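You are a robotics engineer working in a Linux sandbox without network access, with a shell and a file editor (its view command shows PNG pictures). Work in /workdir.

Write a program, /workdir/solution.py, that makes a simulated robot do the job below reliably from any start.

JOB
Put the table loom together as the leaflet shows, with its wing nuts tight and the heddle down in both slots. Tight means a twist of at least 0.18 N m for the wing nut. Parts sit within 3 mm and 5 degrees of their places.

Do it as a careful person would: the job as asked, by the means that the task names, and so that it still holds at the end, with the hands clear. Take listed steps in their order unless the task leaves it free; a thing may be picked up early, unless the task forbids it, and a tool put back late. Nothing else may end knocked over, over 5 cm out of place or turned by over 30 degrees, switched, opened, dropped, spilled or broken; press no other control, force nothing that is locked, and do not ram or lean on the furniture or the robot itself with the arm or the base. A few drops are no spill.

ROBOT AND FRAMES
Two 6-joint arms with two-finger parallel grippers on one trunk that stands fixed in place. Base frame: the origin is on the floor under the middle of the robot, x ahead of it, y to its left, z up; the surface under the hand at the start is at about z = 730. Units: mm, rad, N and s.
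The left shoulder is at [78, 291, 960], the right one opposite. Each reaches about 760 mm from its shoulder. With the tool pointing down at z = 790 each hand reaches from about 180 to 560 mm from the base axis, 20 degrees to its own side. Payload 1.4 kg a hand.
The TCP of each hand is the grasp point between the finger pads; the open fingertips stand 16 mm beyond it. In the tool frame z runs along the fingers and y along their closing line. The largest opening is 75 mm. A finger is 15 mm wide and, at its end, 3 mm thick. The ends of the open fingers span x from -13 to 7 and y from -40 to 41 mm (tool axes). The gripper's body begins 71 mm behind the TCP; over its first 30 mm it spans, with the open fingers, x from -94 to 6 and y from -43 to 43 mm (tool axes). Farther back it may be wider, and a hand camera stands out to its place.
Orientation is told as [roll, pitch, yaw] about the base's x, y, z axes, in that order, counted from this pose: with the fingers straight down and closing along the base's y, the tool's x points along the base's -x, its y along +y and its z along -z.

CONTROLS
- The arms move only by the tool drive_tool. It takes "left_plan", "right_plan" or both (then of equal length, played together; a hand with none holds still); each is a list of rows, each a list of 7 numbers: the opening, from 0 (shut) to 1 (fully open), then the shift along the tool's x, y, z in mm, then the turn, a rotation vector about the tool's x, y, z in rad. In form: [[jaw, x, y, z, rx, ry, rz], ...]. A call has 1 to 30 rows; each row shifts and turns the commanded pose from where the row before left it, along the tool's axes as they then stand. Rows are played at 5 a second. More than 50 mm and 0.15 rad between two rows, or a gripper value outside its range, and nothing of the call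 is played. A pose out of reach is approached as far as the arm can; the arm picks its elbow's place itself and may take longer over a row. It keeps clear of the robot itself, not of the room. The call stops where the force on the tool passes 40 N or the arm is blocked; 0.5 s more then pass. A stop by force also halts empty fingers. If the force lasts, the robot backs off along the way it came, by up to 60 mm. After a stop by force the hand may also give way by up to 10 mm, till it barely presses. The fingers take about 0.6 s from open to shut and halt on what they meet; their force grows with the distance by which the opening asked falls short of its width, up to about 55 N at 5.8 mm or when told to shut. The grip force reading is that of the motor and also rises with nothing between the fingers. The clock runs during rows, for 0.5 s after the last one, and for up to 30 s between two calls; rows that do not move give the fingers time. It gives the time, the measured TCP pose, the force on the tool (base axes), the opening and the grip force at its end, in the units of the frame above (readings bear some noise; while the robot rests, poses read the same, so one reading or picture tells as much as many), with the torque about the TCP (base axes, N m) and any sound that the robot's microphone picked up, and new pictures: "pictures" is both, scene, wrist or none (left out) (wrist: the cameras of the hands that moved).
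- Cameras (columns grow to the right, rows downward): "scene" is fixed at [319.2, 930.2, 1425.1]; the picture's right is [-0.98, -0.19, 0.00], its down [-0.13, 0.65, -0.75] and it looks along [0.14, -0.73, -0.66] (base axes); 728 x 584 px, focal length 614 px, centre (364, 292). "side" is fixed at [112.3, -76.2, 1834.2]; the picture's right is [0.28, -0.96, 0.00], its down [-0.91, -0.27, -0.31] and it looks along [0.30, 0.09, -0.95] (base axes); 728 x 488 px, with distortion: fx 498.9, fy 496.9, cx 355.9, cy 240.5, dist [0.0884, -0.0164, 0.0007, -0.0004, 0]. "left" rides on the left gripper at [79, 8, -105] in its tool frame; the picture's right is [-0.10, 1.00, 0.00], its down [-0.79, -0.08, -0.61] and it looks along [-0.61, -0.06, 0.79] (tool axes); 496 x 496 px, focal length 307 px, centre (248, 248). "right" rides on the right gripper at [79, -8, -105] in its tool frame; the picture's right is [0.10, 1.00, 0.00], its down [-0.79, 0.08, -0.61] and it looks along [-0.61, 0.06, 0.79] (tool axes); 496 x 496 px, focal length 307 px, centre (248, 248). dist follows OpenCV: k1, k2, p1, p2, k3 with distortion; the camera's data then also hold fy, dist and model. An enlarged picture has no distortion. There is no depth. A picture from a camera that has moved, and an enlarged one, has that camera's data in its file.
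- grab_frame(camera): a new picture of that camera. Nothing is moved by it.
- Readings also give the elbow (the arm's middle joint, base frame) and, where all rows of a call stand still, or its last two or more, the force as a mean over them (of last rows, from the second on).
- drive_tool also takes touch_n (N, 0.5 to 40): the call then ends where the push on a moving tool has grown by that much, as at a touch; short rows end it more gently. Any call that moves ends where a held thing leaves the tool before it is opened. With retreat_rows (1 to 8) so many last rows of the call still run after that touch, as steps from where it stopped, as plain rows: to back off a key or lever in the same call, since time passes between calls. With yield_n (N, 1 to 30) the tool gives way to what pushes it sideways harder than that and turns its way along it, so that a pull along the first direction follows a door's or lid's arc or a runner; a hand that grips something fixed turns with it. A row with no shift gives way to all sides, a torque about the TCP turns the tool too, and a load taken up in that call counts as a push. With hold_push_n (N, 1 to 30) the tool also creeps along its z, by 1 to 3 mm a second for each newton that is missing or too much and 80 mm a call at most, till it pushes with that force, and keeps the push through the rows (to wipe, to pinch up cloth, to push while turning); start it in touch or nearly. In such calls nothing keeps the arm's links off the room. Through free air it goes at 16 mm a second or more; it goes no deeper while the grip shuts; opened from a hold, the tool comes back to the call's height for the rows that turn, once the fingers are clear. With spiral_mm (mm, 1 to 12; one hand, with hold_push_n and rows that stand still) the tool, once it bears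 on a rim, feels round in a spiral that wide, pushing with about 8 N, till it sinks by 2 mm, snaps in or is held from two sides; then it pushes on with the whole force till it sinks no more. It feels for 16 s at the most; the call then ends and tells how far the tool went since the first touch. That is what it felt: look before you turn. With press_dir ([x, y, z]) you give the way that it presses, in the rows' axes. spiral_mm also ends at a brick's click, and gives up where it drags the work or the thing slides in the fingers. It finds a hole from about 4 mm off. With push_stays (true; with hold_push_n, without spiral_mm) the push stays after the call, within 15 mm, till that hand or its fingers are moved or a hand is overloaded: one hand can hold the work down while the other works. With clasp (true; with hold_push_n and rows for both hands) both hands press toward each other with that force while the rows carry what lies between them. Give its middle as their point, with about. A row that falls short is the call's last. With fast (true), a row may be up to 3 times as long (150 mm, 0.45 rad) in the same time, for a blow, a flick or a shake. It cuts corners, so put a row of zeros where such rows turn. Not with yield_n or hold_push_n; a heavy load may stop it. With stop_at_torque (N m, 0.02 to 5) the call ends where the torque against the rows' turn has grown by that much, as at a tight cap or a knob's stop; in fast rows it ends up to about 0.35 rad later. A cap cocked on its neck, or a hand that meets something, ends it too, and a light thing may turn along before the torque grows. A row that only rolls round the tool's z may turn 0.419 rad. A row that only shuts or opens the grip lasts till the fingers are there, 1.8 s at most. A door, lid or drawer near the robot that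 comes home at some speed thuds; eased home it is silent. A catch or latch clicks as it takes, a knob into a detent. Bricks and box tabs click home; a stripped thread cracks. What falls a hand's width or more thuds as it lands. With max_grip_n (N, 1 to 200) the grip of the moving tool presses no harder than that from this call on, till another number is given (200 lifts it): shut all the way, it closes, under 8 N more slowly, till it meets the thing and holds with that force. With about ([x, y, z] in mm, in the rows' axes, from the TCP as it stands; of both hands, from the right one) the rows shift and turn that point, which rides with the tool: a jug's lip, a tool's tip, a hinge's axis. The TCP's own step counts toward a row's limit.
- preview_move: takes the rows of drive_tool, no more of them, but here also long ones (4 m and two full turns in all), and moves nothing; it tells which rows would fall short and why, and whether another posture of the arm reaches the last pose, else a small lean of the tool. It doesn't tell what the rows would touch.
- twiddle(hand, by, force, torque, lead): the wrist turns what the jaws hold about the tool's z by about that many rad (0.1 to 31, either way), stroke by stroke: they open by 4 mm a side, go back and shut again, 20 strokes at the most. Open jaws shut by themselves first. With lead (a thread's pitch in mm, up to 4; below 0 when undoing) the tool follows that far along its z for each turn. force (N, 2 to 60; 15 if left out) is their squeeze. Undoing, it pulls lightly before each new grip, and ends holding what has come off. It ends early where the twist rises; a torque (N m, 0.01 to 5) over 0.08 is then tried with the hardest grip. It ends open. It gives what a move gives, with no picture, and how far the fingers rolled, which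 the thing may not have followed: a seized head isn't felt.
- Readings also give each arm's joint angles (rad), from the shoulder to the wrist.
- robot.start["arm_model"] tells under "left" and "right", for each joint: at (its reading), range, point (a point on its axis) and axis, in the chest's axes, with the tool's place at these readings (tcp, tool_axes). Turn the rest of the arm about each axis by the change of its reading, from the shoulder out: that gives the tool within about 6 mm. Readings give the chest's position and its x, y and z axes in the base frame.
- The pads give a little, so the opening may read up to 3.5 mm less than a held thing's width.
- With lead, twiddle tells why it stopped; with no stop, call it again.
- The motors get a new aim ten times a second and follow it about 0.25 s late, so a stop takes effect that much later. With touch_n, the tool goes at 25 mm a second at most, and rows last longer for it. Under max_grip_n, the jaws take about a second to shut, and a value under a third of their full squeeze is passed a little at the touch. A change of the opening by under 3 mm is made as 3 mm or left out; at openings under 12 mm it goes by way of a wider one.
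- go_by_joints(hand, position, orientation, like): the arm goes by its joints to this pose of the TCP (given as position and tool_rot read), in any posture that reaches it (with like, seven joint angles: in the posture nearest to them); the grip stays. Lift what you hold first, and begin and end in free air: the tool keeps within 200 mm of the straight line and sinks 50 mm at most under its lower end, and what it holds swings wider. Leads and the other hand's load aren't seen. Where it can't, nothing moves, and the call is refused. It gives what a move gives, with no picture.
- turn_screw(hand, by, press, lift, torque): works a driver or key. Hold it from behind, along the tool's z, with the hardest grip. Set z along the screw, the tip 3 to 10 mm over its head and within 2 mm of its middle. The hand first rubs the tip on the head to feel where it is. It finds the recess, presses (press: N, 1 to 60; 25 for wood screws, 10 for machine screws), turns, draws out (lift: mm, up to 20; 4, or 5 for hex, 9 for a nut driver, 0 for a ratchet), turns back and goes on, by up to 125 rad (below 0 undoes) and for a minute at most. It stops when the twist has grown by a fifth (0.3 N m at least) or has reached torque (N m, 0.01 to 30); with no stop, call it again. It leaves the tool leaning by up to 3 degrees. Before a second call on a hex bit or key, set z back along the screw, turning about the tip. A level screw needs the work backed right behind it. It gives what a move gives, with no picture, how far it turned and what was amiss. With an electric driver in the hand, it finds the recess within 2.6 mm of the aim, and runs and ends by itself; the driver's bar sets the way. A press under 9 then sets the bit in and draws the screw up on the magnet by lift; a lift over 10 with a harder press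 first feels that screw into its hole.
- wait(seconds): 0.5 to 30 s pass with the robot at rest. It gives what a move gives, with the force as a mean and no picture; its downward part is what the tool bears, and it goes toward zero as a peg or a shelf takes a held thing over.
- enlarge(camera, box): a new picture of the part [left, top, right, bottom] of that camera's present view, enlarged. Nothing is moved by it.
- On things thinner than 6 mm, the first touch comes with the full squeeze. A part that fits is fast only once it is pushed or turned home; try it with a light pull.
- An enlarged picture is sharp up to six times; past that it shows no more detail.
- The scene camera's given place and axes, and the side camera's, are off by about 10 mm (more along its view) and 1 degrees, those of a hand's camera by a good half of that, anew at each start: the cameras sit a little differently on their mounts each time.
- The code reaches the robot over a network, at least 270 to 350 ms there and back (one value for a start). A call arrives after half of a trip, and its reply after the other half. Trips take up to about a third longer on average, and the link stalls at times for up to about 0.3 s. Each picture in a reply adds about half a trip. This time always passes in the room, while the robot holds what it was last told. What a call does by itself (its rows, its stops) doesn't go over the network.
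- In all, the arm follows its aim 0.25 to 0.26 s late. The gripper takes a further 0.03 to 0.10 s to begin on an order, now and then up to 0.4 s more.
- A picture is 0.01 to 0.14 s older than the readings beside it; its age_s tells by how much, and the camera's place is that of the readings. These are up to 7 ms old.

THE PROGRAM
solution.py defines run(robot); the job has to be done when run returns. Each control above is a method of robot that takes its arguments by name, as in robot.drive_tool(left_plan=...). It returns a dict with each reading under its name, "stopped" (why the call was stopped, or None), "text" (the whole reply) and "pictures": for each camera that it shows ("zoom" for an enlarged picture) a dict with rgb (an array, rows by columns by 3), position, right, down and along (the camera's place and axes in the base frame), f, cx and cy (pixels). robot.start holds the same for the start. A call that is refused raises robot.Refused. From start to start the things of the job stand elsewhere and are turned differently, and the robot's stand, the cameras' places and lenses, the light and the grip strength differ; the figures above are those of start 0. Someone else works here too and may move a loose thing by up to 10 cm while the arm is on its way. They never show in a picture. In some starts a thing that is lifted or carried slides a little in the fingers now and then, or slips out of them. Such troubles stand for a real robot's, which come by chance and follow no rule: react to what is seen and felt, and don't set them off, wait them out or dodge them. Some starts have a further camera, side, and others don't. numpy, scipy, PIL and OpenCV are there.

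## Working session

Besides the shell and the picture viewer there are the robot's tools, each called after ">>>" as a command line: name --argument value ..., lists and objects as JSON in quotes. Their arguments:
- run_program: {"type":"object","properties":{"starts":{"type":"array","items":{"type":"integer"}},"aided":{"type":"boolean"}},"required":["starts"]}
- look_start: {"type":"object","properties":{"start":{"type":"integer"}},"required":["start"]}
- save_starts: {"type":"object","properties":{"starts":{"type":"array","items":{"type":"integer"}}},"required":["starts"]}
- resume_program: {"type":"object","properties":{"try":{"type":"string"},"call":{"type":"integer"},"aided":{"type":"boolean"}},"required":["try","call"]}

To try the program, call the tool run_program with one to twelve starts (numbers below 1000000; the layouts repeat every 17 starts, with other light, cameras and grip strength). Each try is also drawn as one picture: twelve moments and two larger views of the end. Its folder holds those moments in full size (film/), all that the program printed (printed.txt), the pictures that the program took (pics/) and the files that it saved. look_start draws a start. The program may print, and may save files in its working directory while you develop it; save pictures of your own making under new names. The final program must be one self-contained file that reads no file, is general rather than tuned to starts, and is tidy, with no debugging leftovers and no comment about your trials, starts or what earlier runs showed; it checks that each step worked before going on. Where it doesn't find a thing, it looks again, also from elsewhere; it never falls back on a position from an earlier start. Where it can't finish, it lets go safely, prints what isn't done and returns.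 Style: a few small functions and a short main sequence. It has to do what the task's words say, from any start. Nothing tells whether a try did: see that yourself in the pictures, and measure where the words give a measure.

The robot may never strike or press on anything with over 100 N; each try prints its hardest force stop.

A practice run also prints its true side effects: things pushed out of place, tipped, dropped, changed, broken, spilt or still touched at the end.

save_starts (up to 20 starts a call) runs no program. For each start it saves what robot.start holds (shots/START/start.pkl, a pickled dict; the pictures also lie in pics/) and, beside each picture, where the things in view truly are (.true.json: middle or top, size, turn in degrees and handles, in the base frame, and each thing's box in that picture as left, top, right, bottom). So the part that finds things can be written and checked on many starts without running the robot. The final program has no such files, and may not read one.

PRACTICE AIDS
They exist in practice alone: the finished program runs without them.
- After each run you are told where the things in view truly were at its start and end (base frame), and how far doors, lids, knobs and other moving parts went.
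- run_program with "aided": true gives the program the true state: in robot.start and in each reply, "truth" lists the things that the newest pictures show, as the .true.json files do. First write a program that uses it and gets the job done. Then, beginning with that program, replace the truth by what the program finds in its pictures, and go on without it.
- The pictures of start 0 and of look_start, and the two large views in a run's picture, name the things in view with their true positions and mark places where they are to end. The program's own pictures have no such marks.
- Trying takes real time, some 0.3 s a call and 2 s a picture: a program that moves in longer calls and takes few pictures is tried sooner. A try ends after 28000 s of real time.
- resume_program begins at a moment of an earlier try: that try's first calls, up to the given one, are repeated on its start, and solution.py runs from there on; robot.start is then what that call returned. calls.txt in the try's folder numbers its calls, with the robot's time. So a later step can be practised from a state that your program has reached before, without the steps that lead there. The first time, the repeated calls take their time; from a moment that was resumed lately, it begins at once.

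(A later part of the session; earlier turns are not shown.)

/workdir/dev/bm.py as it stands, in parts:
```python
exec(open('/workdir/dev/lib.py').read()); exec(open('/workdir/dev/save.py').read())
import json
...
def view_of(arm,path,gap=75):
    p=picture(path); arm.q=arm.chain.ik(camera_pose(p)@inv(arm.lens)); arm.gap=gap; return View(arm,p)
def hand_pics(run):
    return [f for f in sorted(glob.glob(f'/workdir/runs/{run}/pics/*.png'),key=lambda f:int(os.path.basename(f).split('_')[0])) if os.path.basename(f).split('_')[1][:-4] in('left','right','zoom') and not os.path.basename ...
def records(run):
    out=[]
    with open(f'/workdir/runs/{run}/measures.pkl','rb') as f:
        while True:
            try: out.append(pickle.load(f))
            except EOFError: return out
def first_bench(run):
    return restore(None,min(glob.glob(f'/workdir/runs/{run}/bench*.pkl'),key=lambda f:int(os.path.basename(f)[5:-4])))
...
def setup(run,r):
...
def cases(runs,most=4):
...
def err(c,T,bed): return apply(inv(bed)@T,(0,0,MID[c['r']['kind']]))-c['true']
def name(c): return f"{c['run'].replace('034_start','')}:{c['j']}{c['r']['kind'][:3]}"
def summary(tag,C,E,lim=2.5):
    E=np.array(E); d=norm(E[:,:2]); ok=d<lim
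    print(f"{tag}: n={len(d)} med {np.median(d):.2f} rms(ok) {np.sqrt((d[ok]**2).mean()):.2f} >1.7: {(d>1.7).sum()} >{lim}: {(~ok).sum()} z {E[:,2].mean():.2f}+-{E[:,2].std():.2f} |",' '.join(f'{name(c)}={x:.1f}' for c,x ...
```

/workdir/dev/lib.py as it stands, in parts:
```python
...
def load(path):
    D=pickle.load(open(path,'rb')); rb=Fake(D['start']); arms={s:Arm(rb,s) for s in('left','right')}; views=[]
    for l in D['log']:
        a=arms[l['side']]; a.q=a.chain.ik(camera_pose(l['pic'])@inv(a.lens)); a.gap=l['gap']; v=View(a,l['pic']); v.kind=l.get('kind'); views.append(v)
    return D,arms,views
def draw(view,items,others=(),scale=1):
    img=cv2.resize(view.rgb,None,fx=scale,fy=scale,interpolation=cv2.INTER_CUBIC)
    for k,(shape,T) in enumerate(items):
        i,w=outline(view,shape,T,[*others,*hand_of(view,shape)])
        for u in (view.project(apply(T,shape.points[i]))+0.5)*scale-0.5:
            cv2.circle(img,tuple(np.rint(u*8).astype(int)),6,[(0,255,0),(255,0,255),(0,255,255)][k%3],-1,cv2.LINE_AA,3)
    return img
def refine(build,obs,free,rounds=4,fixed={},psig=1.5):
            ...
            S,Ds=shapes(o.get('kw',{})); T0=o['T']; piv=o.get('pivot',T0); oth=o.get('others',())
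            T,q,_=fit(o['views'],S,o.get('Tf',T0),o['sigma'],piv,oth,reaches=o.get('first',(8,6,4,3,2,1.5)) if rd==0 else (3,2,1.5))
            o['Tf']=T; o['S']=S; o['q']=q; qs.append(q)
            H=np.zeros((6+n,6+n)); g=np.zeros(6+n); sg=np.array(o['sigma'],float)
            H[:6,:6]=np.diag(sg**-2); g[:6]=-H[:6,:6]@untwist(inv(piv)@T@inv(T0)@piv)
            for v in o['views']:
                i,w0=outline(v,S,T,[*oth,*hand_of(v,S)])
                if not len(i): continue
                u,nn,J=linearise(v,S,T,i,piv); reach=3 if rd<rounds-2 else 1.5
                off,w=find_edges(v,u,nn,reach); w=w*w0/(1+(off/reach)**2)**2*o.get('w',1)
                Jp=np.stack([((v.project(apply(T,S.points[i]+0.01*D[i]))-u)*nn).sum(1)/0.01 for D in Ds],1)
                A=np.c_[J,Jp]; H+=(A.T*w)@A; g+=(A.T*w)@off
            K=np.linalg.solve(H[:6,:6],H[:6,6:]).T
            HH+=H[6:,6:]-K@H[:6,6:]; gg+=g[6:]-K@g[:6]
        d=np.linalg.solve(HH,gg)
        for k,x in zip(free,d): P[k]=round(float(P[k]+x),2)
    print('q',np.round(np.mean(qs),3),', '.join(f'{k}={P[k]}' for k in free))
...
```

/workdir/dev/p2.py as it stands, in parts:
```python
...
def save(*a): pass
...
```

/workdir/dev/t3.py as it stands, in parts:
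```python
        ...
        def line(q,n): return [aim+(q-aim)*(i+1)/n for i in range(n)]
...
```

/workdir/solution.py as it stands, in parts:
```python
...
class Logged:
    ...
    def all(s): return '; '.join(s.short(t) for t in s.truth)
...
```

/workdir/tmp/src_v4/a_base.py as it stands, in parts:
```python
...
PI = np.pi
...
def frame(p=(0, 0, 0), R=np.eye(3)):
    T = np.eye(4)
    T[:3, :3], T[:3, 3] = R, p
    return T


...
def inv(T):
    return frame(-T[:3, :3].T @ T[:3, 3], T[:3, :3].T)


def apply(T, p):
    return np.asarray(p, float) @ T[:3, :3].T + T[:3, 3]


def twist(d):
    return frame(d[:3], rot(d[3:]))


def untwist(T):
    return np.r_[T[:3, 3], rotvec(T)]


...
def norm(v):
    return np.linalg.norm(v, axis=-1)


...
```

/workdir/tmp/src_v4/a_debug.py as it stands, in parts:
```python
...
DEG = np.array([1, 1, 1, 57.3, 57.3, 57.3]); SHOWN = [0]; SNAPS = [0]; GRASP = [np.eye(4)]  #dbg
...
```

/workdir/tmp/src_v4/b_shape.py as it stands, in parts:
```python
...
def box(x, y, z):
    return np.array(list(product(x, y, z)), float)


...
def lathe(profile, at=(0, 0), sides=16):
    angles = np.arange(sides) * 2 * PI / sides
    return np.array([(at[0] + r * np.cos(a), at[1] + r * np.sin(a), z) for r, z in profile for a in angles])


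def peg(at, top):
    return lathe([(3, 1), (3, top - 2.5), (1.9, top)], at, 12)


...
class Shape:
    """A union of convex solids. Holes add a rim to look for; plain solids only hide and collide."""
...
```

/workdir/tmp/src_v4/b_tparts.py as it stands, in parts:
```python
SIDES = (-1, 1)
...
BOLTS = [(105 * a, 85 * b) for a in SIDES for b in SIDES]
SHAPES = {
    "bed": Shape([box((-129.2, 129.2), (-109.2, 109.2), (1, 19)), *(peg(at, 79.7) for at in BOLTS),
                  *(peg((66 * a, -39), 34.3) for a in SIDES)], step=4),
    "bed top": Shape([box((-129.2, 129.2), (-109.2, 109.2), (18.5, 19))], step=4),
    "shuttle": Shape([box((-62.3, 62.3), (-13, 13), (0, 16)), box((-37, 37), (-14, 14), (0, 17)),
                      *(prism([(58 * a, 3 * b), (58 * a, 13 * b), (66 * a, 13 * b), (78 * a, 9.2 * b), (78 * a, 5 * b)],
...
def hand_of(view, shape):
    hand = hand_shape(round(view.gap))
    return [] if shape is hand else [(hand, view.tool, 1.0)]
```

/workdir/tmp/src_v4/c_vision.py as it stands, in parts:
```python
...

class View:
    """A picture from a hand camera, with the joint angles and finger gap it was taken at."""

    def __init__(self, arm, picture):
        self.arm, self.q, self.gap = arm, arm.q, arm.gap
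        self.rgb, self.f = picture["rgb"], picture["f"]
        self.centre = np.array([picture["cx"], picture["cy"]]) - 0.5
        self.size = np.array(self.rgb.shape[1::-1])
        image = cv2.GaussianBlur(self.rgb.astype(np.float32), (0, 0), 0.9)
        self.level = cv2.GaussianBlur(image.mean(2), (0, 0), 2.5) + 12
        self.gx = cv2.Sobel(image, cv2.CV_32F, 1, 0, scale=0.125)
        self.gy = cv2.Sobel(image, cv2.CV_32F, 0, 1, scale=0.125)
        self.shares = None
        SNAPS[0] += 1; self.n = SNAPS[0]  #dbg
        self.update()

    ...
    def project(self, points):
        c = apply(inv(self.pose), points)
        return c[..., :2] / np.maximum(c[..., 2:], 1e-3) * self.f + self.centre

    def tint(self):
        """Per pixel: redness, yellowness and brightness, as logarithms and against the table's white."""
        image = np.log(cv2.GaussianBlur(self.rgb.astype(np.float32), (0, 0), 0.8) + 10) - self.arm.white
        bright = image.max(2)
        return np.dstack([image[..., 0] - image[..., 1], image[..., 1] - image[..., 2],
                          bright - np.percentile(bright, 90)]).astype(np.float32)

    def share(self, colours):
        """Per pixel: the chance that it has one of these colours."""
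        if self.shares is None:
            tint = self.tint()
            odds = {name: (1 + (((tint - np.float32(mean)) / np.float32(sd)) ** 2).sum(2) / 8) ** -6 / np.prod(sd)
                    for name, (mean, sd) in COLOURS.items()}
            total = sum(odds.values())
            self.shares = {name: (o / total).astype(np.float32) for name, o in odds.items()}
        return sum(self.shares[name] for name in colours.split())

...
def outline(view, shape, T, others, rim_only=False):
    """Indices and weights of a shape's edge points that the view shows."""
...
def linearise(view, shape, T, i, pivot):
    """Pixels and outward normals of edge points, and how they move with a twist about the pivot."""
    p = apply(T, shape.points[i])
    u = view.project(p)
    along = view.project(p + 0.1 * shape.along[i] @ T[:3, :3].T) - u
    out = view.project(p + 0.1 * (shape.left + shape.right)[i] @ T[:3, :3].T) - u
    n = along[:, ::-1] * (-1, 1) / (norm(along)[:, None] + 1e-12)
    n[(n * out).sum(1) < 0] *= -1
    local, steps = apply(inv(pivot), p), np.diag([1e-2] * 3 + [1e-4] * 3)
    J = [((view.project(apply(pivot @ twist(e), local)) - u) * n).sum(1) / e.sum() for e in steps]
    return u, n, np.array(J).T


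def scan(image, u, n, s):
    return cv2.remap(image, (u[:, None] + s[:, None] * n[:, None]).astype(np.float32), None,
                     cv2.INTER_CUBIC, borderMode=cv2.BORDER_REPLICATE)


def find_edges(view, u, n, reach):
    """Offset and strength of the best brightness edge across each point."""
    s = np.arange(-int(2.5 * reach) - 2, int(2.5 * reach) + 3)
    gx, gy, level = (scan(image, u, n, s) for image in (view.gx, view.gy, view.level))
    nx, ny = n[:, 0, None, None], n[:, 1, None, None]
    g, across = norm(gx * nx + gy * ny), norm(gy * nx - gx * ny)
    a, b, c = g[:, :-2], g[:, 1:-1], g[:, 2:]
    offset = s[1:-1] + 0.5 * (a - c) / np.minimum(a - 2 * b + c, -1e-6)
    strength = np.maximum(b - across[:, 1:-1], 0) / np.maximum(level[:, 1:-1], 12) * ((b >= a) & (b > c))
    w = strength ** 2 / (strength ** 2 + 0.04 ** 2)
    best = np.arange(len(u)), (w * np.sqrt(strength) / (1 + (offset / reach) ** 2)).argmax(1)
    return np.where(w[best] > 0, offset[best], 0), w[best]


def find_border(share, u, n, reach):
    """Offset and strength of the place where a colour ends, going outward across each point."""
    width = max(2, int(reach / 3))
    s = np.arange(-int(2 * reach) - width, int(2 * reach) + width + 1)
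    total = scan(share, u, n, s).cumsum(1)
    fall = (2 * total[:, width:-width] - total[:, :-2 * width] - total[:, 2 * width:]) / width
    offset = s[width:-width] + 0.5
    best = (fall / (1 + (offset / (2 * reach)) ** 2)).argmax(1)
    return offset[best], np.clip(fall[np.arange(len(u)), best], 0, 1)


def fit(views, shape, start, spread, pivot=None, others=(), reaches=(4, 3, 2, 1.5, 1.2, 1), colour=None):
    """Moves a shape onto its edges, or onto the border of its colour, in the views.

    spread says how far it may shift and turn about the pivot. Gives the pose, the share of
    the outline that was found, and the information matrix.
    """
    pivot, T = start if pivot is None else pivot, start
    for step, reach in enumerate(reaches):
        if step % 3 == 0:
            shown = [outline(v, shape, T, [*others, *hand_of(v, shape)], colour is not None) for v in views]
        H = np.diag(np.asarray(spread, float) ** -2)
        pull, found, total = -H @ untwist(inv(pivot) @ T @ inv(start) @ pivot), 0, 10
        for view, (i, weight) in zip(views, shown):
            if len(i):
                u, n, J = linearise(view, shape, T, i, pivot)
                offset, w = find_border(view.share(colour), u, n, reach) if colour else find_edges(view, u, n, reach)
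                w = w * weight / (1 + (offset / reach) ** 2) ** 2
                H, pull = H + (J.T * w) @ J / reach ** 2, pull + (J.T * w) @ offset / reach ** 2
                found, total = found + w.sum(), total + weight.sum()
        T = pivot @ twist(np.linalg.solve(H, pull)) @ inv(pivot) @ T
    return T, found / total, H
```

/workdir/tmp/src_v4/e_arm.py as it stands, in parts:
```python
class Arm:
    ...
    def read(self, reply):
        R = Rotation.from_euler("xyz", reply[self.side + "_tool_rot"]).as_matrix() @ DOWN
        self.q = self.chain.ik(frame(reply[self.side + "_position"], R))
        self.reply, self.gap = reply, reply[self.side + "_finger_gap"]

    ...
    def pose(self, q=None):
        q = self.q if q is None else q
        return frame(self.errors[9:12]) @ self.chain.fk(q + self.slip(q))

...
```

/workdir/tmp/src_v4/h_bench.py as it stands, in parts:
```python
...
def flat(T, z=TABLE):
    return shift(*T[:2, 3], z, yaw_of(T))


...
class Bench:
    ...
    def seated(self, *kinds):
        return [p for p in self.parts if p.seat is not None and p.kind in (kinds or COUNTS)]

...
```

View /workdir/tmp/a.png

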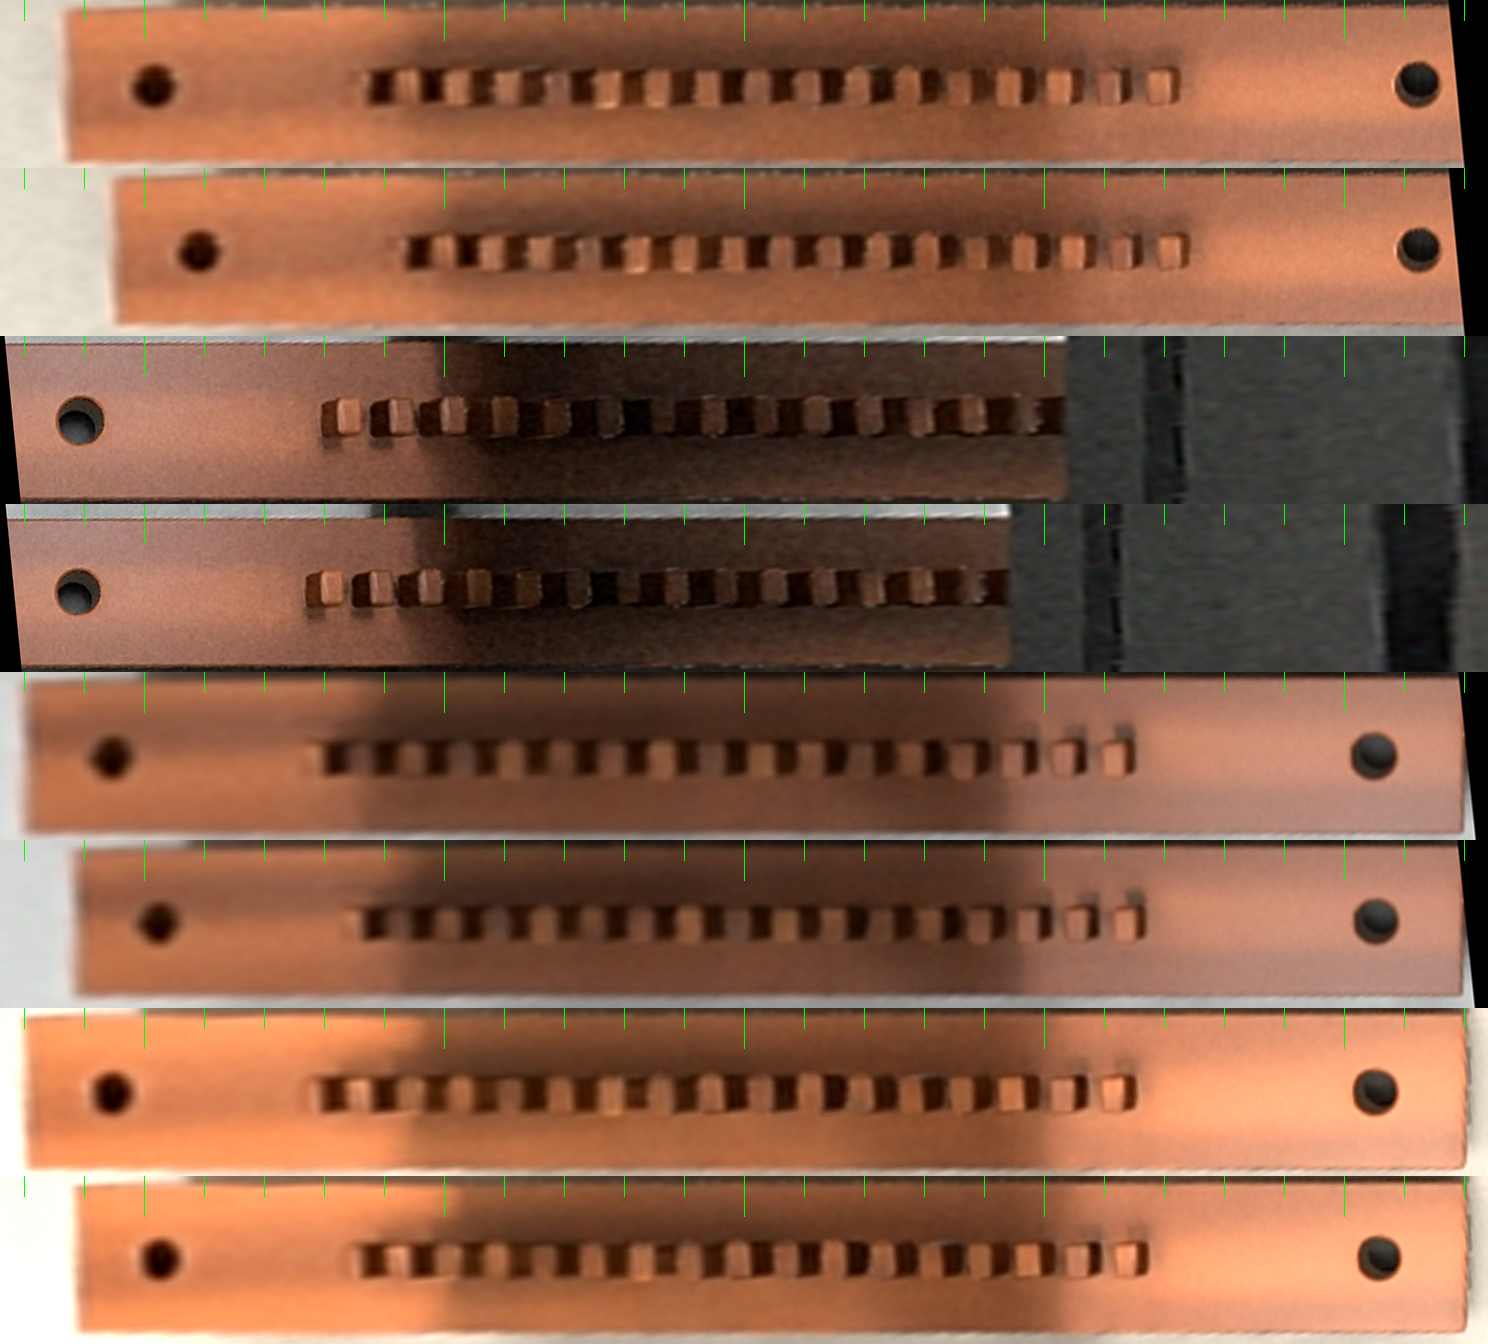

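```bash
cd /workdir; python - <<'EOF'
import re
s=open('src/c_vision.py').read()
s=s.replace('''        image = cv2.GaussianBlur(self.rgb.astype(np.float32), (0, 0), 0.9)
        self.level = cv2.GaussianBlur(image.mean(2), (0, 0), 2.5) + 12
        self.gx = cv2.Sobel(image, cv2.CV_32F, 1, 0, scale=0.125)
        self.gy = cv2.Sobel(image, cv2.CV_32F, 0, 1, scale=0.125)
        self.shares = None
''','''        image = np.log(cv2.GaussianBlur(self.rgb.astype(np.float32), (0, 0), 0.9) + DARK)
        image += CHROMA * (image - image.mean(2, keepdims=True))  # colour counts for more than shade
        gx, gy = (cv2.Sobel(image, cv2.CV_32F, dx, 1 - dx, scale=0.125) for dx in (1, 0))
        self.tensor = np.dstack([(gx * gx).mean(2), (gy * gy).mean(2), (gx * gy).mean(2)])
        self.shares = None
''')
s=s.replace('''    def tint(self):''','''    def ridges(self, blur):
        """The picture's edges as blurred lines: per pixel, cosine and sine of twice their normal's angle."""
        xx, yy, xy = cv2.split(self.tensor)
        power, angle = cv2.cartToPolar(xx - yy, 2 * xy)
        step = np.dstack([np.cos(angle / 2), np.sin(angle / 2)])
        pixels = np.indices(power.shape, np.float32)[::-1].transpose(1, 2, 0)
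        crest = power >= np.maximum(*(cv2.remap(power, pixels + s * step, None, cv2.INTER_LINEAR) for s in SIDES))
        lines = np.dstack([xx - yy, 2 * xy]) * (crest / (power + SAT2 ** 2))[..., None]
        return cv2.GaussianBlur(lines.astype(np.float32), (0, 0), blur) * blur * 2.5

    def tint(self):''')
s=s.replace('''            self.shares = {name: (o / total).astype(np.float32) for name, o in odds.items()}
        return sum(self.shares[name] for name in colours.split())''','''            self.shares = {name: np.uint8(255 * o / total) for name, o in odds.items()}
        return sum(self.shares[name] for name in colours.split()) / np.float32(255)''')
a=s.index('def find_edges'); b=s.index('def find_border')
s=s[:a]+'''def find_edges(view, u, n, reach):
    """Offset and strength of the best edge across each point."""
    s = np.arange(-int(2.5 * reach) - 2, int(2.5 * reach) + 3)
    xx, yy, xy = scan(view.tensor, u, n, s).transpose(2, 0, 1)
    power = xx * n[:, :1] ** 2 + yy * n[:, 1:] ** 2 + 2 * xy * n[:, :1] * n[:, 1:]
    g, across = np.sqrt(np.maximum([power, xx + yy - power], 0))
    a, b, c = g[:, :-2], g[:, 1:-1], g[:, 2:]
    offset = s[1:-1] + 0.5 * (a - c) / np.minimum(a - 2 * b + c, -1e-6)
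    strength = np.maximum(b - across[:, 1:-1], 0) * ((b >= a) & (b > c))
    w = strength ** 2 / (strength ** 2 + SAT ** 2)
    best = np.arange(len(u)), (w * np.sqrt(strength) / (1 + (offset / reach) ** 2)).argmax(1)
    return np.where(w[best] > 0, offset[best], 0), w[best]


'''+s[b:]
s=s.replace('class View:','DARK, CHROMA, SAT, SAT2 = 20, 2.0, 0.025, 0.03\n\n\nclass View:')
s=s.rstrip()+'''


def agreement(views, shape, T, moves, pivot, others, blur):
    """How much of a shape's outline lies on edges after each of these small twists about the pivot."""
    total = np.zeros(len(moves))
    for view in views:
        i, weight = outline(view, shape, T, [*others, *hand_of(view, shape)])
        if len(i):
            u, n, J = linearise(view, shape, T, i, pivot)
            lines = cv2.remap(view.ridges(blur), np.float32(u + np.tensordot(moves, J, 1)), None, cv2.INTER_LINEAR)
            total += np.maximum(lines[..., 0] * (n[:, 0] ** 2 - n[:, 1] ** 2) + lines[..., 1] * 2 * n[:, 0] * n[:, 1], 0) @ weight
    return total


'''
s=s.replace('''    J = [((view.project(apply(pivot @ twist(e), local)) - u) * n).sum(1) / e.sum() for e in steps]
    return u, n, np.array(J).T''','''    return u, n, np.array([(view.project(apply(pivot @ twist(e), local)) - u) / e.sum() for e in steps])''')
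s=s.replace('''                u, n, J = linearise(view, shape, T, i, pivot)
                offset, w''','''                u, n, J = linearise(view, shape, T, i, pivot)
                J = (J * n).sum(2).T
                offset, w''')
s=s.replace('''def fit(views, shape, start, spread, pivot=None, others=(), reaches=(4, 3, 2, 1.5, 1.2, 1), colour=None):''','''def fit(views, shape, start, spread, pivot=None, others=(), reaches=(4, 3, 2, 1.5, 1.2, 1), colour=None, guess=None):''')
s=s.replace("    pivot, T = start if pivot is None else pivot, start\n","    pivot, T = start if pivot is None else pivot, start if guess is None else guess\n")
open('src/c_vision.py','w').write(s)
s=open('dev/lib.py').read()
s=s.replace("u,nn,J=linearise(v,S,T,i,piv); reach","u,nn,J=linearise(v,S,T,i,piv); J=(J*nn).sum(2).T; reach")
open('dev/lib.py','w').write(s)
EOF
cat > dev/b6.py <<'EOF'
exec(open('/workdir/dev/bm.py').read())
def rounded(x,y,z,r):
    return np.vstack([box((-x+r*(1-np.cos(a)),x-r*(1-np.cos(a))),(-y+r*(1-np.cos(a)),y-r*(1-np.cos(a))),(r*(1-np.sin(a)),z-r*(1-np.sin(a)))) for a in np.arange(4)*PI/6])
def build(x=130.,y=110.,z=20.,r=3.,top=79.7,ring=65.,foot=20.,pin=34.3,br=3.):
    return Shape([rounded(x,y,z,r),*(lathe([(br,1),(br,top-2.5),(1.9,top)],at,12) for at in BOLTS),*(peg((66*a,-39),pin) for a in SIDES)],[(*at,h,br+.05) for at in BOLTS for h in(foot,ring)],step=4)
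obs=[]
for s in (1,3,7,8,11,12,14,16):
    run=f'034_start{s}'; b=first_bench(run); P=hand_pics(run)
    for f in P[12:22:2]:
        side=os.path.basename(f)[:-4].split('_')[1]; v=view_of(b.arms[side=='right'],f)
        T,q,_=fit([v],SHAPES['bed'],b.bed.pose,[5]*3+[.02]*3,v.pose,reaches=(4,3,3,2,2,1.5))
        if q>0.4: obs.append(dict(views=[v],T=T,sigma=[5]*3+[.02]*3,pivot=v.pose,first=(3,2,2)))
    R=records(run)
    for j,r in enumerate(R):
        if r['kind']=='riser' and not np.array_equal(r['target'],R[j-1]['target']):
            b,arm,views=setup(run,r); T=views[0].tool@r['held']; oth=[(SHAPES['riser'],T,2.),*((p.shape,p.pose,1.5) for p in b.seated())]
            X,q,_=fit(views,SHAPES['bed'],r['bed'],(3,3,2,.01,.01,.01),frame(views[0].tool[:3,3]),oth)
            if q>0.5: obs.append(dict(views=views,T=X,sigma=(3,3,2,.01,.01,.01),pivot=frame(views[0].tool[:3,3]),first=(3,2,2),others=oth))
print(len(obs))
for ring in (63,65,67): P=refine(build,obs,['x','y','z','r','top','ring','foot','pin','br'],4,dict(ring=ring))
EOF
time python dev/b6.py
```

```text
68
q 0.764 x=129.84, y=109.76, z=18.6, r=2.62, top=78.13, ring=64.37, foot=18.84, pin=31.34, br=2.92
q 0.765 x=129.85, y=109.77, z=18.72, r=2.75, top=78.15, ring=64.44, foot=18.89, pin=31.4, br=2.92
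q 0.764 x=129.83, y=109.75, z=18.66, r=2.65, top=78.1, ring=64.43, foot=18.87, pin=31.38, br=2.92
real	0m23.601s
user	0m23.202s
sys	0m0.471s
```

```bash
cd /workdir; python - <<'EOF'
s=open('src/b_shape.py').read()
s=s.replace('''def peg(at, top):''','''def slab(x, y, z, radius):
    """A box about the z axis whose upper and lower edges are rounded."""
    insets = radius * (1 - np.cos(np.arange(4) * PI / 6))
    return np.vstack([box((a - x, x - a), (a - y, y - a), (z[0] + b, z[1] - b)) for a, b in zip(insets, insets[::-1])])


def peg(at, top):''')
s=s.replace("lathe([(3, 1), (3, top - 2.5), (1.9, top)], at, 12)","lathe([(2.95, 2), (2.95, top - 2.5), (1.9, top)], at, 12)")
open('src/b_shape.py','w').write(s)
s=open('src/b_tparts.py').read()
s=s.replace('''    "bed": Shape([box((-129.2, 129.2), (-109.2, 109.2), (1, 19)), *(peg(at, 79.7) for at in BOLTS),
                  *(peg((66 * a, -39), 34.3) for a in SIDES)], step=4),''','''    "bed": Shape([slab(129.85, 109.75, (1.3, 20), 2.7), *(peg(at, 79.5) for at in BOLTS),
                  *(peg((66 * a, -39), 33.5) for a in SIDES)], [(*at, z, 3) for at in BOLTS for z in (20.2, 65.75)], step=4),''')
open('src/b_tparts.py','w').write(s)
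EOF
cat > dev/b7.py <<'EOF'
exec(open('/workdir/dev/bm.py').read())
C=pickle.load(open('tmp/cases.pkl','rb'))
half=int(sys.argv[1]); C=[c for c in C if c['n']<3]
def search(views,shape,start,spread,pivot,others,axes,blur=2.0,count=5,reaches=(3,2.5,2,1.5,1.2,1),pen=1.0,dbg=False):
    moves=np.array(list(product(*axes))); sp=np.array(spread)
    score=agreement(views,shape,start,moves,pivot,others,blur)-pen*((moves/sp)**2).sum(1)/2
    fits=[]
    for _ in range(count):
        d=moves[score.argmax()]; score[(np.abs(moves-d)<=np.array([2.1,2.1,2.1,1,1,1])).all(1)]=-1e9
        T,q,H=fit(views,shape,start,spread,pivot,others,reaches,guess=pivot@twist(d)@inv(pivot)@start)
        e=untwist(inv(pivot)@T@inv(start)@pivot)
        fits.append((agreement(views,shape,T,np.zeros((1,6)),pivot,others,1.0)[0]-pen*((e/sp)**2).sum()/2,T,q))
    return sorted(fits,key=lambda r:-r[0])
def old(b,views,others):
    pivot, spread, fits = frame(views[0].tool[:3, 3]), (3, 3, 0.5, 0.002, 0.002, 0.01), []
    for reaches in (8, 6, 4, 3, 2), (18, 14, 10, 8, 6, 4, 3, 2):
        T = flat(fit(views, b.loom, b.bed.pose, spread, pivot, others, reaches)[0])
        fits.append(fit(views, b.loom, T, spread, pivot, others))
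    return max(fits, key=lambda r: r[1])[0]
g=np.arange(-12,12.1,1.0); AX=(g,g,[0],[0],[0],np.arange(-3,4)*0.008)
def new(spread,**k):
    return lambda b,views,others: search(views,b.loom,b.bed.pose,spread,frame(views[0].tool[:3,3]),others,AX,**k)[0][1]
V={'old':old,'tight':new((4,4,.5,.002,.002,.012)),'mid':new((4,4,1.5,.005,.005,.012)),'loose':new((4,4,3,.012,.012,.012))}
V=dict(list(V.items())[half::2]); E={k:[] for k in V}; t={k:0 for k in V}
for c in C:
    r=c['r']; b,arm,views=setup(c['run'],r); T=views[0].tool@r['held']
    others=[*((p.shape,p.pose,1.5) for p in b.seated('shuttle','nut','heddle')),(SHAPES[r['kind']],T,2.0)]
    for k,f in V.items():
        t0=time.time(); E[k].append(err(c,T,f(b,views,others))); t[k]+=time.time()-t0
for k in V: summary(f'{k} {t[k]/len(C):.2f}s',C,E[k])
EOF
export OMP_NUM_THREADS=1 OPENBLAS_NUM_THREADS=1; time (python dev/b7.py 0 & python dev/b7.py 1; wait)
```

```text
old 0.10s: n=212 med 1.05 rms(ok) 1.17 >1.7: 65 >2.5: 34 z -0.16+-1.57 | 3:3ris=4.4 3:4ris=4.9 8:13ris=2.7 8:23bea=5.3 8:24bea=4.5 8:25bea=3.9 8:54nut=2.6 11:11ris=6.2 11:12ris=7.6 11:13ris=7.6 11:22rai=4.2 11:27bea=8.2 11:28bea=7.8 11:29bea=8.4 12:4ris=5.0 12:5ris=7.2 12:6ris=7.4 12:23rai=5.0 12:25rai=3.9 12:42rai=3.6 12:44rai=3.2 12:61rai=3.4 12:63rai=3.2 12:80rai=3.7 12:81rai=2.6 12:82rai=3.6 12:99rai=3.9 12:101rai=4.0 14:4ris=2.9 14:9ris=3.0 14:30ris=5.5 16:8ris=10.9 16:42hed=2.6 16:43hed=3.7
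mid 0.26s: n=212 med 0.81 rms(ok) 1.00 >1.7: 36 >2.5: 22 z -0.37+-1.45 | 7:16rai=4.0 8:9ris=3.3 8:14rai=5.6 8:17rai=6.6 8:23bea=4.6 8:24bea=3.3 8:25bea=3.3 11:27bea=7.5 11:28bea=7.5 11:29bea=8.2 12:23rai=2.7 12:25rai=4.0 12:42rai=2.7 12:44rai=3.0 12:63rai=3.3 12:80rai=2.7 12:82rai=3.6 12:99rai=2.9 14:10ris=3.5 16:41hed=2.7 16:42hed=2.7 16:43hed=3.8
tight 0.26s: n=212 med 0.95 rms(ok) 1.13 >1.7: 55 >2.5: 29 z -0.15+-1.54 | 7:16rai=3.3 8:9ris=3.5 8:13ris=2.6 8:14rai=5.2 8:17rai=6.9 8:23bea=5.2 8:24bea=4.5 8:25bea=3.9 8:54nut=2.5 11:13ris=2.8 11:22rai=3.9 11:27bea=8.3 11:28bea=7.7 11:29bea=8.6 12:5ris=2.9 12:23rai=4.8 12:25rai=3.9 12:42rai=3.5 12:44rai=3.2 12:61rai=3.3 12:63rai=3.3 12:80rai=3.6 12:82rai=3.7 12:99rai=3.8 12:101rai=3.8 14:9ris=3.0 14:10ris=4.0 16:42hed=2.6 16:43hed=3.7
loose 0.26s: n=212 med 0.83 rms(ok) 1.01 >1.7: 32 >2.5: 16 z -0.44+-1.42 | 8:9ris=3.8 8:14rai=6.0 8:17rai=6.6 8:23bea=4.2 8:24bea=3.3 8:25bea=3.7 11:27bea=6.7 11:28bea=7.3 11:29bea=7.9 12:25rai=4.2 12:44rai=3.3 12:63rai=3.4 12:82rai=3.7 16:41hed=2.8 16:42hed=2.7 16:43hed=3.8
real	2m6.017s
user	3m36.205s
sys	0m2.980s
```

```bash
cd /workdir; sed -n '/^def search/,/return sorted/p' dev/b7.py > dev/srch.py; cat > dev/b8.py <<'EOF'
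exec(open('/workdir/dev/bm.py').read()); exec(open('/workdir/dev/srch.py').read())
C={name(c)[:-3]:c for c in pickle.load(open('tmp/cases.pkl','rb'))}
g=np.arange(-12,12.1,1.0); AX=(g,g,[0],[0],[0],np.arange(-3,4)*0.008); ims=[]
for a in sys.argv[1:]:
    c=C[a]; r=c['r']; b,arm,views=setup(c['run'],r); T=views[0].tool@r['held']; S=SHAPES[r['kind']]
    others=[*((p.shape,p.pose,1.5) for p in b.seated('shuttle','nut','heddle')),(S,T,2.0)]; piv=frame(views[0].tool[:3,3])
    F=search(views,b.loom,b.bed.pose,(4,4,3,.012,.012,.012),piv,others,AX)
    for s,X,q in F: print(a,round(s,1),round(q,2),err(c,T,X),untwist(inv(piv)@X@inv(b.bed.pose)@piv)*DEG)
    im=draw(views[0],[(S,T),(b.loom,F[0][1])],[(S,T,0.)],1.5); cv2.putText(im,a,(5,20),0,0.7,(255,255,0),2); ims.append(im)
while len(ims)%2: ims.append(ims[0]*0)
Image.fromarray(np.vstack([np.hstack(ims[i:i+2]) for i in range(0,len(ims),2)])).save('tmp/a.png')
EOF
python dev/b8.py 8:9 8:14 8:17 12:25
```

```text
8:9 181.6 0.64 [-2.58 -2.77  1.07] [ 4.19 -1.1   1.88  0.73  0.19 -0.24]
8:9 180.2 0.59 [ 1.71 -1.28  0.91] [ 2.01  3.06  2.1   0.22 -0.48 -0.41]
8:9 175.9 0.6 [-2.36  1.25  1.99] [ 0.07 -1.36  0.99  0.55 -0.35 -0.01]
8:9 170.4 0.62 [1.77 0.77 1.03] [ 0.01  2.9   1.96  0.05 -0.2  -0.15]
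8:9 147.3 0.46 [ 6.64 -3.31  0.73] [ 3.54  8.37  2.17 -0.53  0.23 -0.51]
8:14 113.1 0.47 [ 6.04 -0.29  0.39] [-0.84 -3.17  0.76 -0.42 -0.04 -0.27]
8:14 113.0 0.47 [ 6.05 -0.29  0.47] [-0.84 -3.15  0.68 -0.43 -0.05 -0.28]
8:14 104.0 0.6 [1.87 0.83 0.59] [-1.35 -7.8   0.54  0.04  0.04  0.44]
8:14 104.0 0.6 [1.87 0.83 0.6 ] [-1.35 -7.79  0.54  0.04  0.04  0.44]
8:14 104.0 0.6 [1.87 0.83 0.59] [-1.34 -7.79  0.55  0.04  0.04  0.44]
8:17 40.1 0.7 [6.6  0.72 0.51] [ 1.54  3.68  0.99  0.13 -0.11  0.39]
8:17 40.0 0.69 [6.87 0.74 0.54] [ 1.49  3.95  0.96  0.14 -0.12  0.39]
8:17 39.3 0.73 [1.19 0.93 0.45] [ 2.05 -1.72  0.98  0.05 -0.26  0.4 ]
8:17 39.3 0.73 [0.87 0.91 0.39] [ 2.12 -2.03  1.04  0.03 -0.25  0.41]
8:17 39.3 0.73 [0.94 0.94 0.43] [ 2.08 -1.96  1.    0.04 -0.27  0.41]
12:25 53.3 0.74 [ 2.88 -3.04  0.77] [ 0.04 -1.62 -0.47  0.05 -0.08 -0.06]
12:25 53.3 0.74 [ 2.89 -3.02  0.77] [ 0.02 -1.6  -0.46  0.05 -0.09 -0.07]
12:25 53.3 0.74 [ 2.89 -3.06  0.78] [ 0.06 -1.61 -0.47  0.05 -0.08 -0.06]
12:25 53.3 0.73 [ 2.9  -3.05  0.77] [ 0.05 -1.6  -0.47  0.05 -0.08 -0.06]
12:25 53.3 0.73 [ 2.95 -3.12  0.8 ] [ 0.12 -1.56 -0.49  0.05 -0.08 -0.06]
```

View /workdir/tmp/a.png

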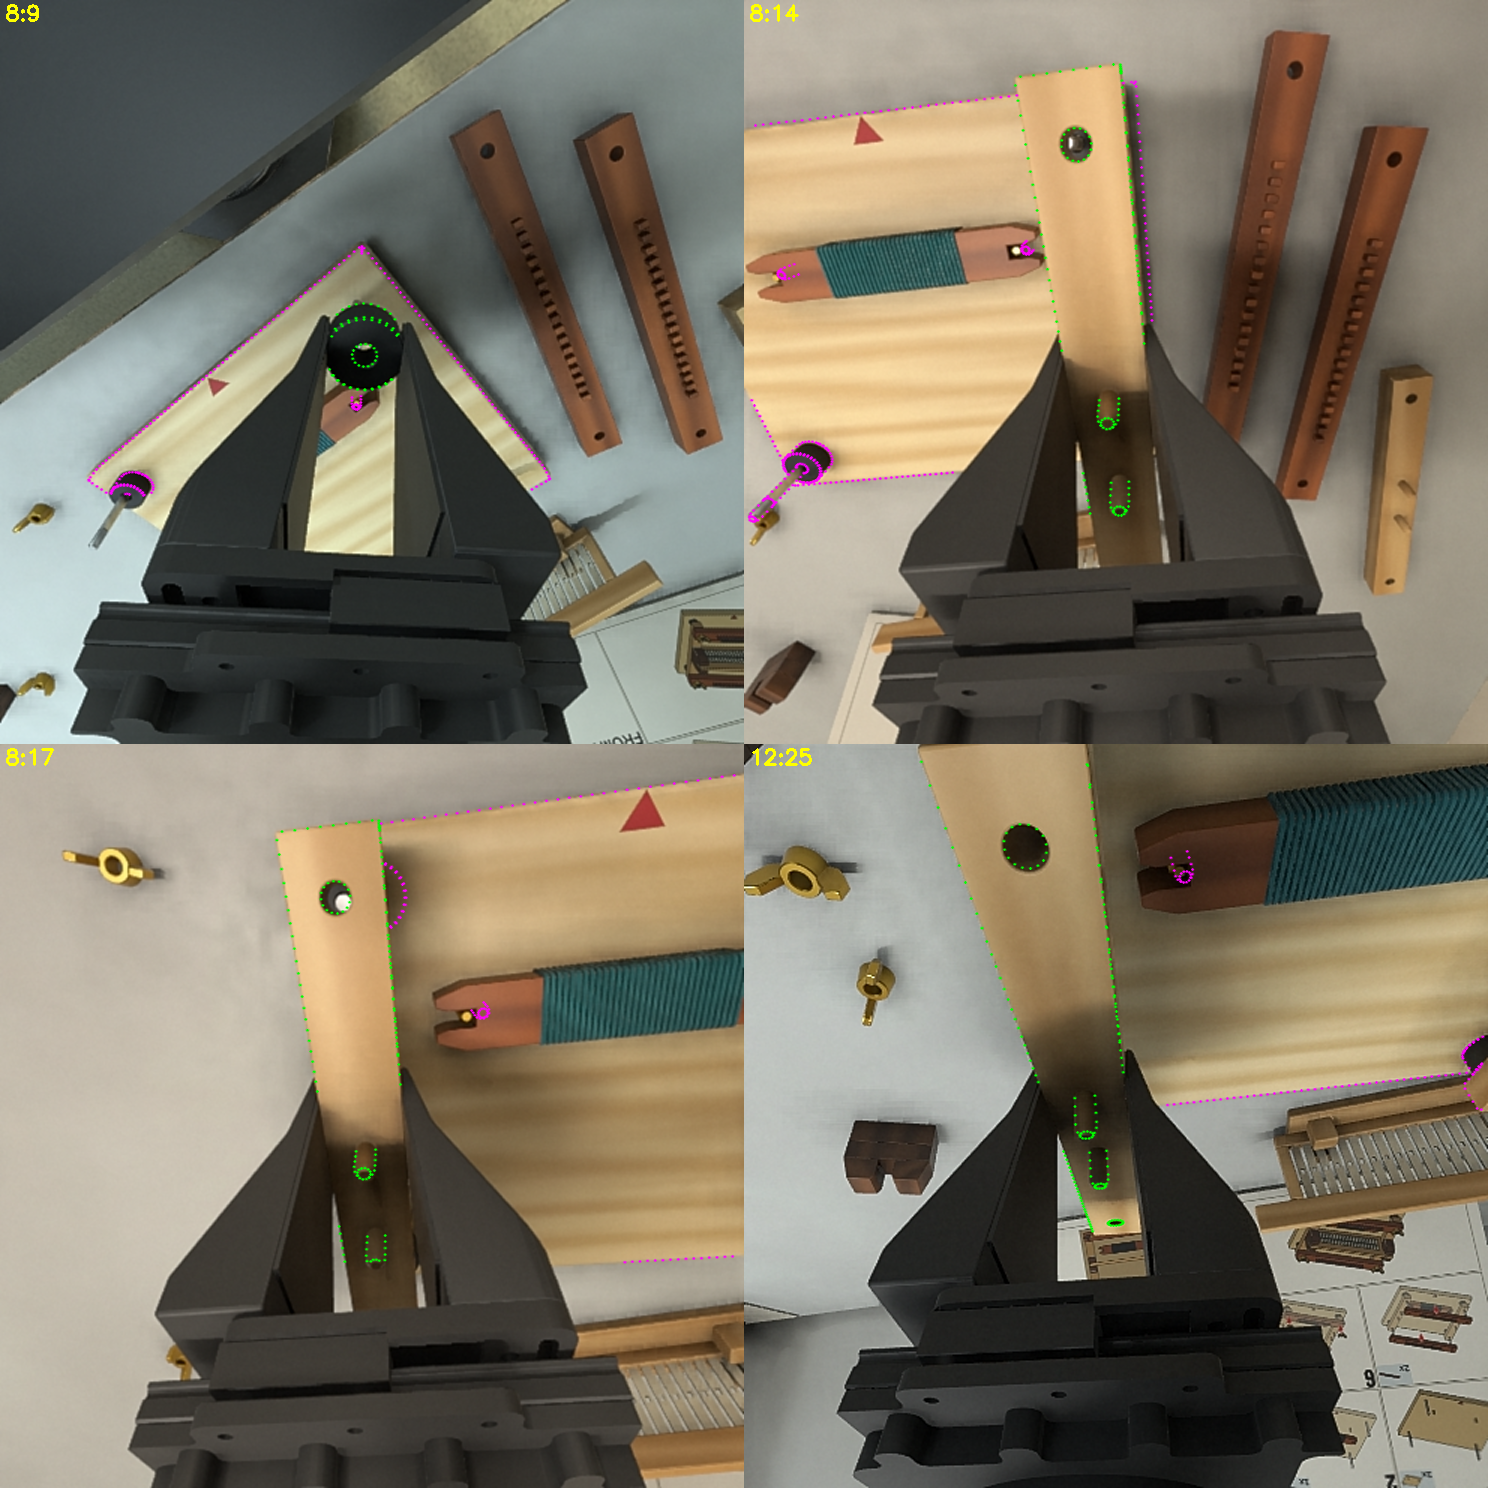

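```bash
cd /workdir; cat > dev/b9.py <<'EOF'
exec(open('/workdir/dev/bm.py').read()); exec(open('/workdir/dev/srch.py').read())
C={name(c)[:-3]:c for c in pickle.load(open('tmp/cases.pkl','rb'))}
g=np.arange(-8,8.1,1.0); AX=(g,g,[0],[0],[0],np.arange(-3,4)*0.008); ims=[]
for s in (8,7,12,16):
    run=f'034_start{s}'; b=first_bench(run); P=hand_pics(run); best=[]
    for f in P[12:22]:
        side=os.path.basename(f)[:-4].split('_')[1]; v=view_of(b.arms[side=='right'],f)
        u=v.project(apply(b.bed.pose,(0,-95,20)))
        if 30<u[0]<466 and 30<u[1]<230: best.append((norm(apply(b.bed.pose,(0,-95,20))-v.pose[:3,3]),v))
    v=min(best,key=lambda r:r[0])[1]
    T=search([v],SHAPES['bed'],b.bed.pose,(4,4,3,.012,.012,.012),b.bed.pose,(),AX)[0][1]
    G=np.stack(np.meshgrid(np.arange(-18,18,1/10),np.arange(-114,-78,1/10),[20]),3)[:,:,0]
    im=cv2.remap(v.rgb,np.float32(v.project(apply(T,G))),None,cv2.INTER_CUBIC)
    for x in range(-15,16,5): cv2.line(im,((x+18)*10,0),((x+18)*10,360),(0,255,0))
    for y in range(-110,-79,5): cv2.line(im,(0,(y+114)*10),(360,(y+114)*10),(0,255,0))
    ims.append(im)
top=np.hstack(ims); ims=[]
for a in ('8:17','12:25','7:14'):
    c=C[a]; r=c['r']; b,arm,views=setup(c['run'],r); v=views[0]; T=b.seated('shuttle')[0].pose
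    T=search([v],SHAPES['shuttle'],T,(4,4,2,.01,.01,.02),T,(),AX)[0][1]
    G=np.stack(np.meshgrid(np.arange(-90,90,1/8),np.arange(-20,20,1/8),[16]),3)[:,:,0]
    im=cv2.remap(v.rgb,np.float32(v.project(apply(T,G))),None,cv2.INTER_CUBIC)
    for p in SHAPES['shuttle'].points[SHAPES['shuttle'].points[:,2]>15.9]: cv2.circle(im,(int((p[0]+90)*8),int((p[1]+20)*8)),1,(0,255,0),-1)
    ims.append(im)
Image.fromarray(np.vstack([top,*ims])).save('tmp/a.png')
EOF
python dev/b9.py; grep -h "misfit shuttle" runs/034_start*/notes.txt
```

```text
misfit shuttle 0.67 [ 0.12  0.08 -1.67  0.3  -0.42 -0.3 ]
misfit shuttle 0.68 [ 1.07  0.05 -2.   -0.33 -0.61  0.36]
misfit shuttle 0.68 [ 1.01  0.76 -0.13 -0.49 -0.18 -0.06]
misfit shuttle 0.69 [-0.88  0.29 -0.68  0.53 -0.45 -0.1 ]
misfit shuttle 0.69 [-0.23 -0.12 -1.31  0.11 -0.25  0.35]
misfit shuttle 0.68 [ 1.14 -0.39 -0.76 -0.46 -0.4   0.24]
misfit shuttle 0.68 [ 0.3  -0.82 -0.84  0.14 -0.1  -0.03]
misfit shuttle 0.69 [ 0.21 -0.65 -0.68  0.18 -0.17  0.21]
```

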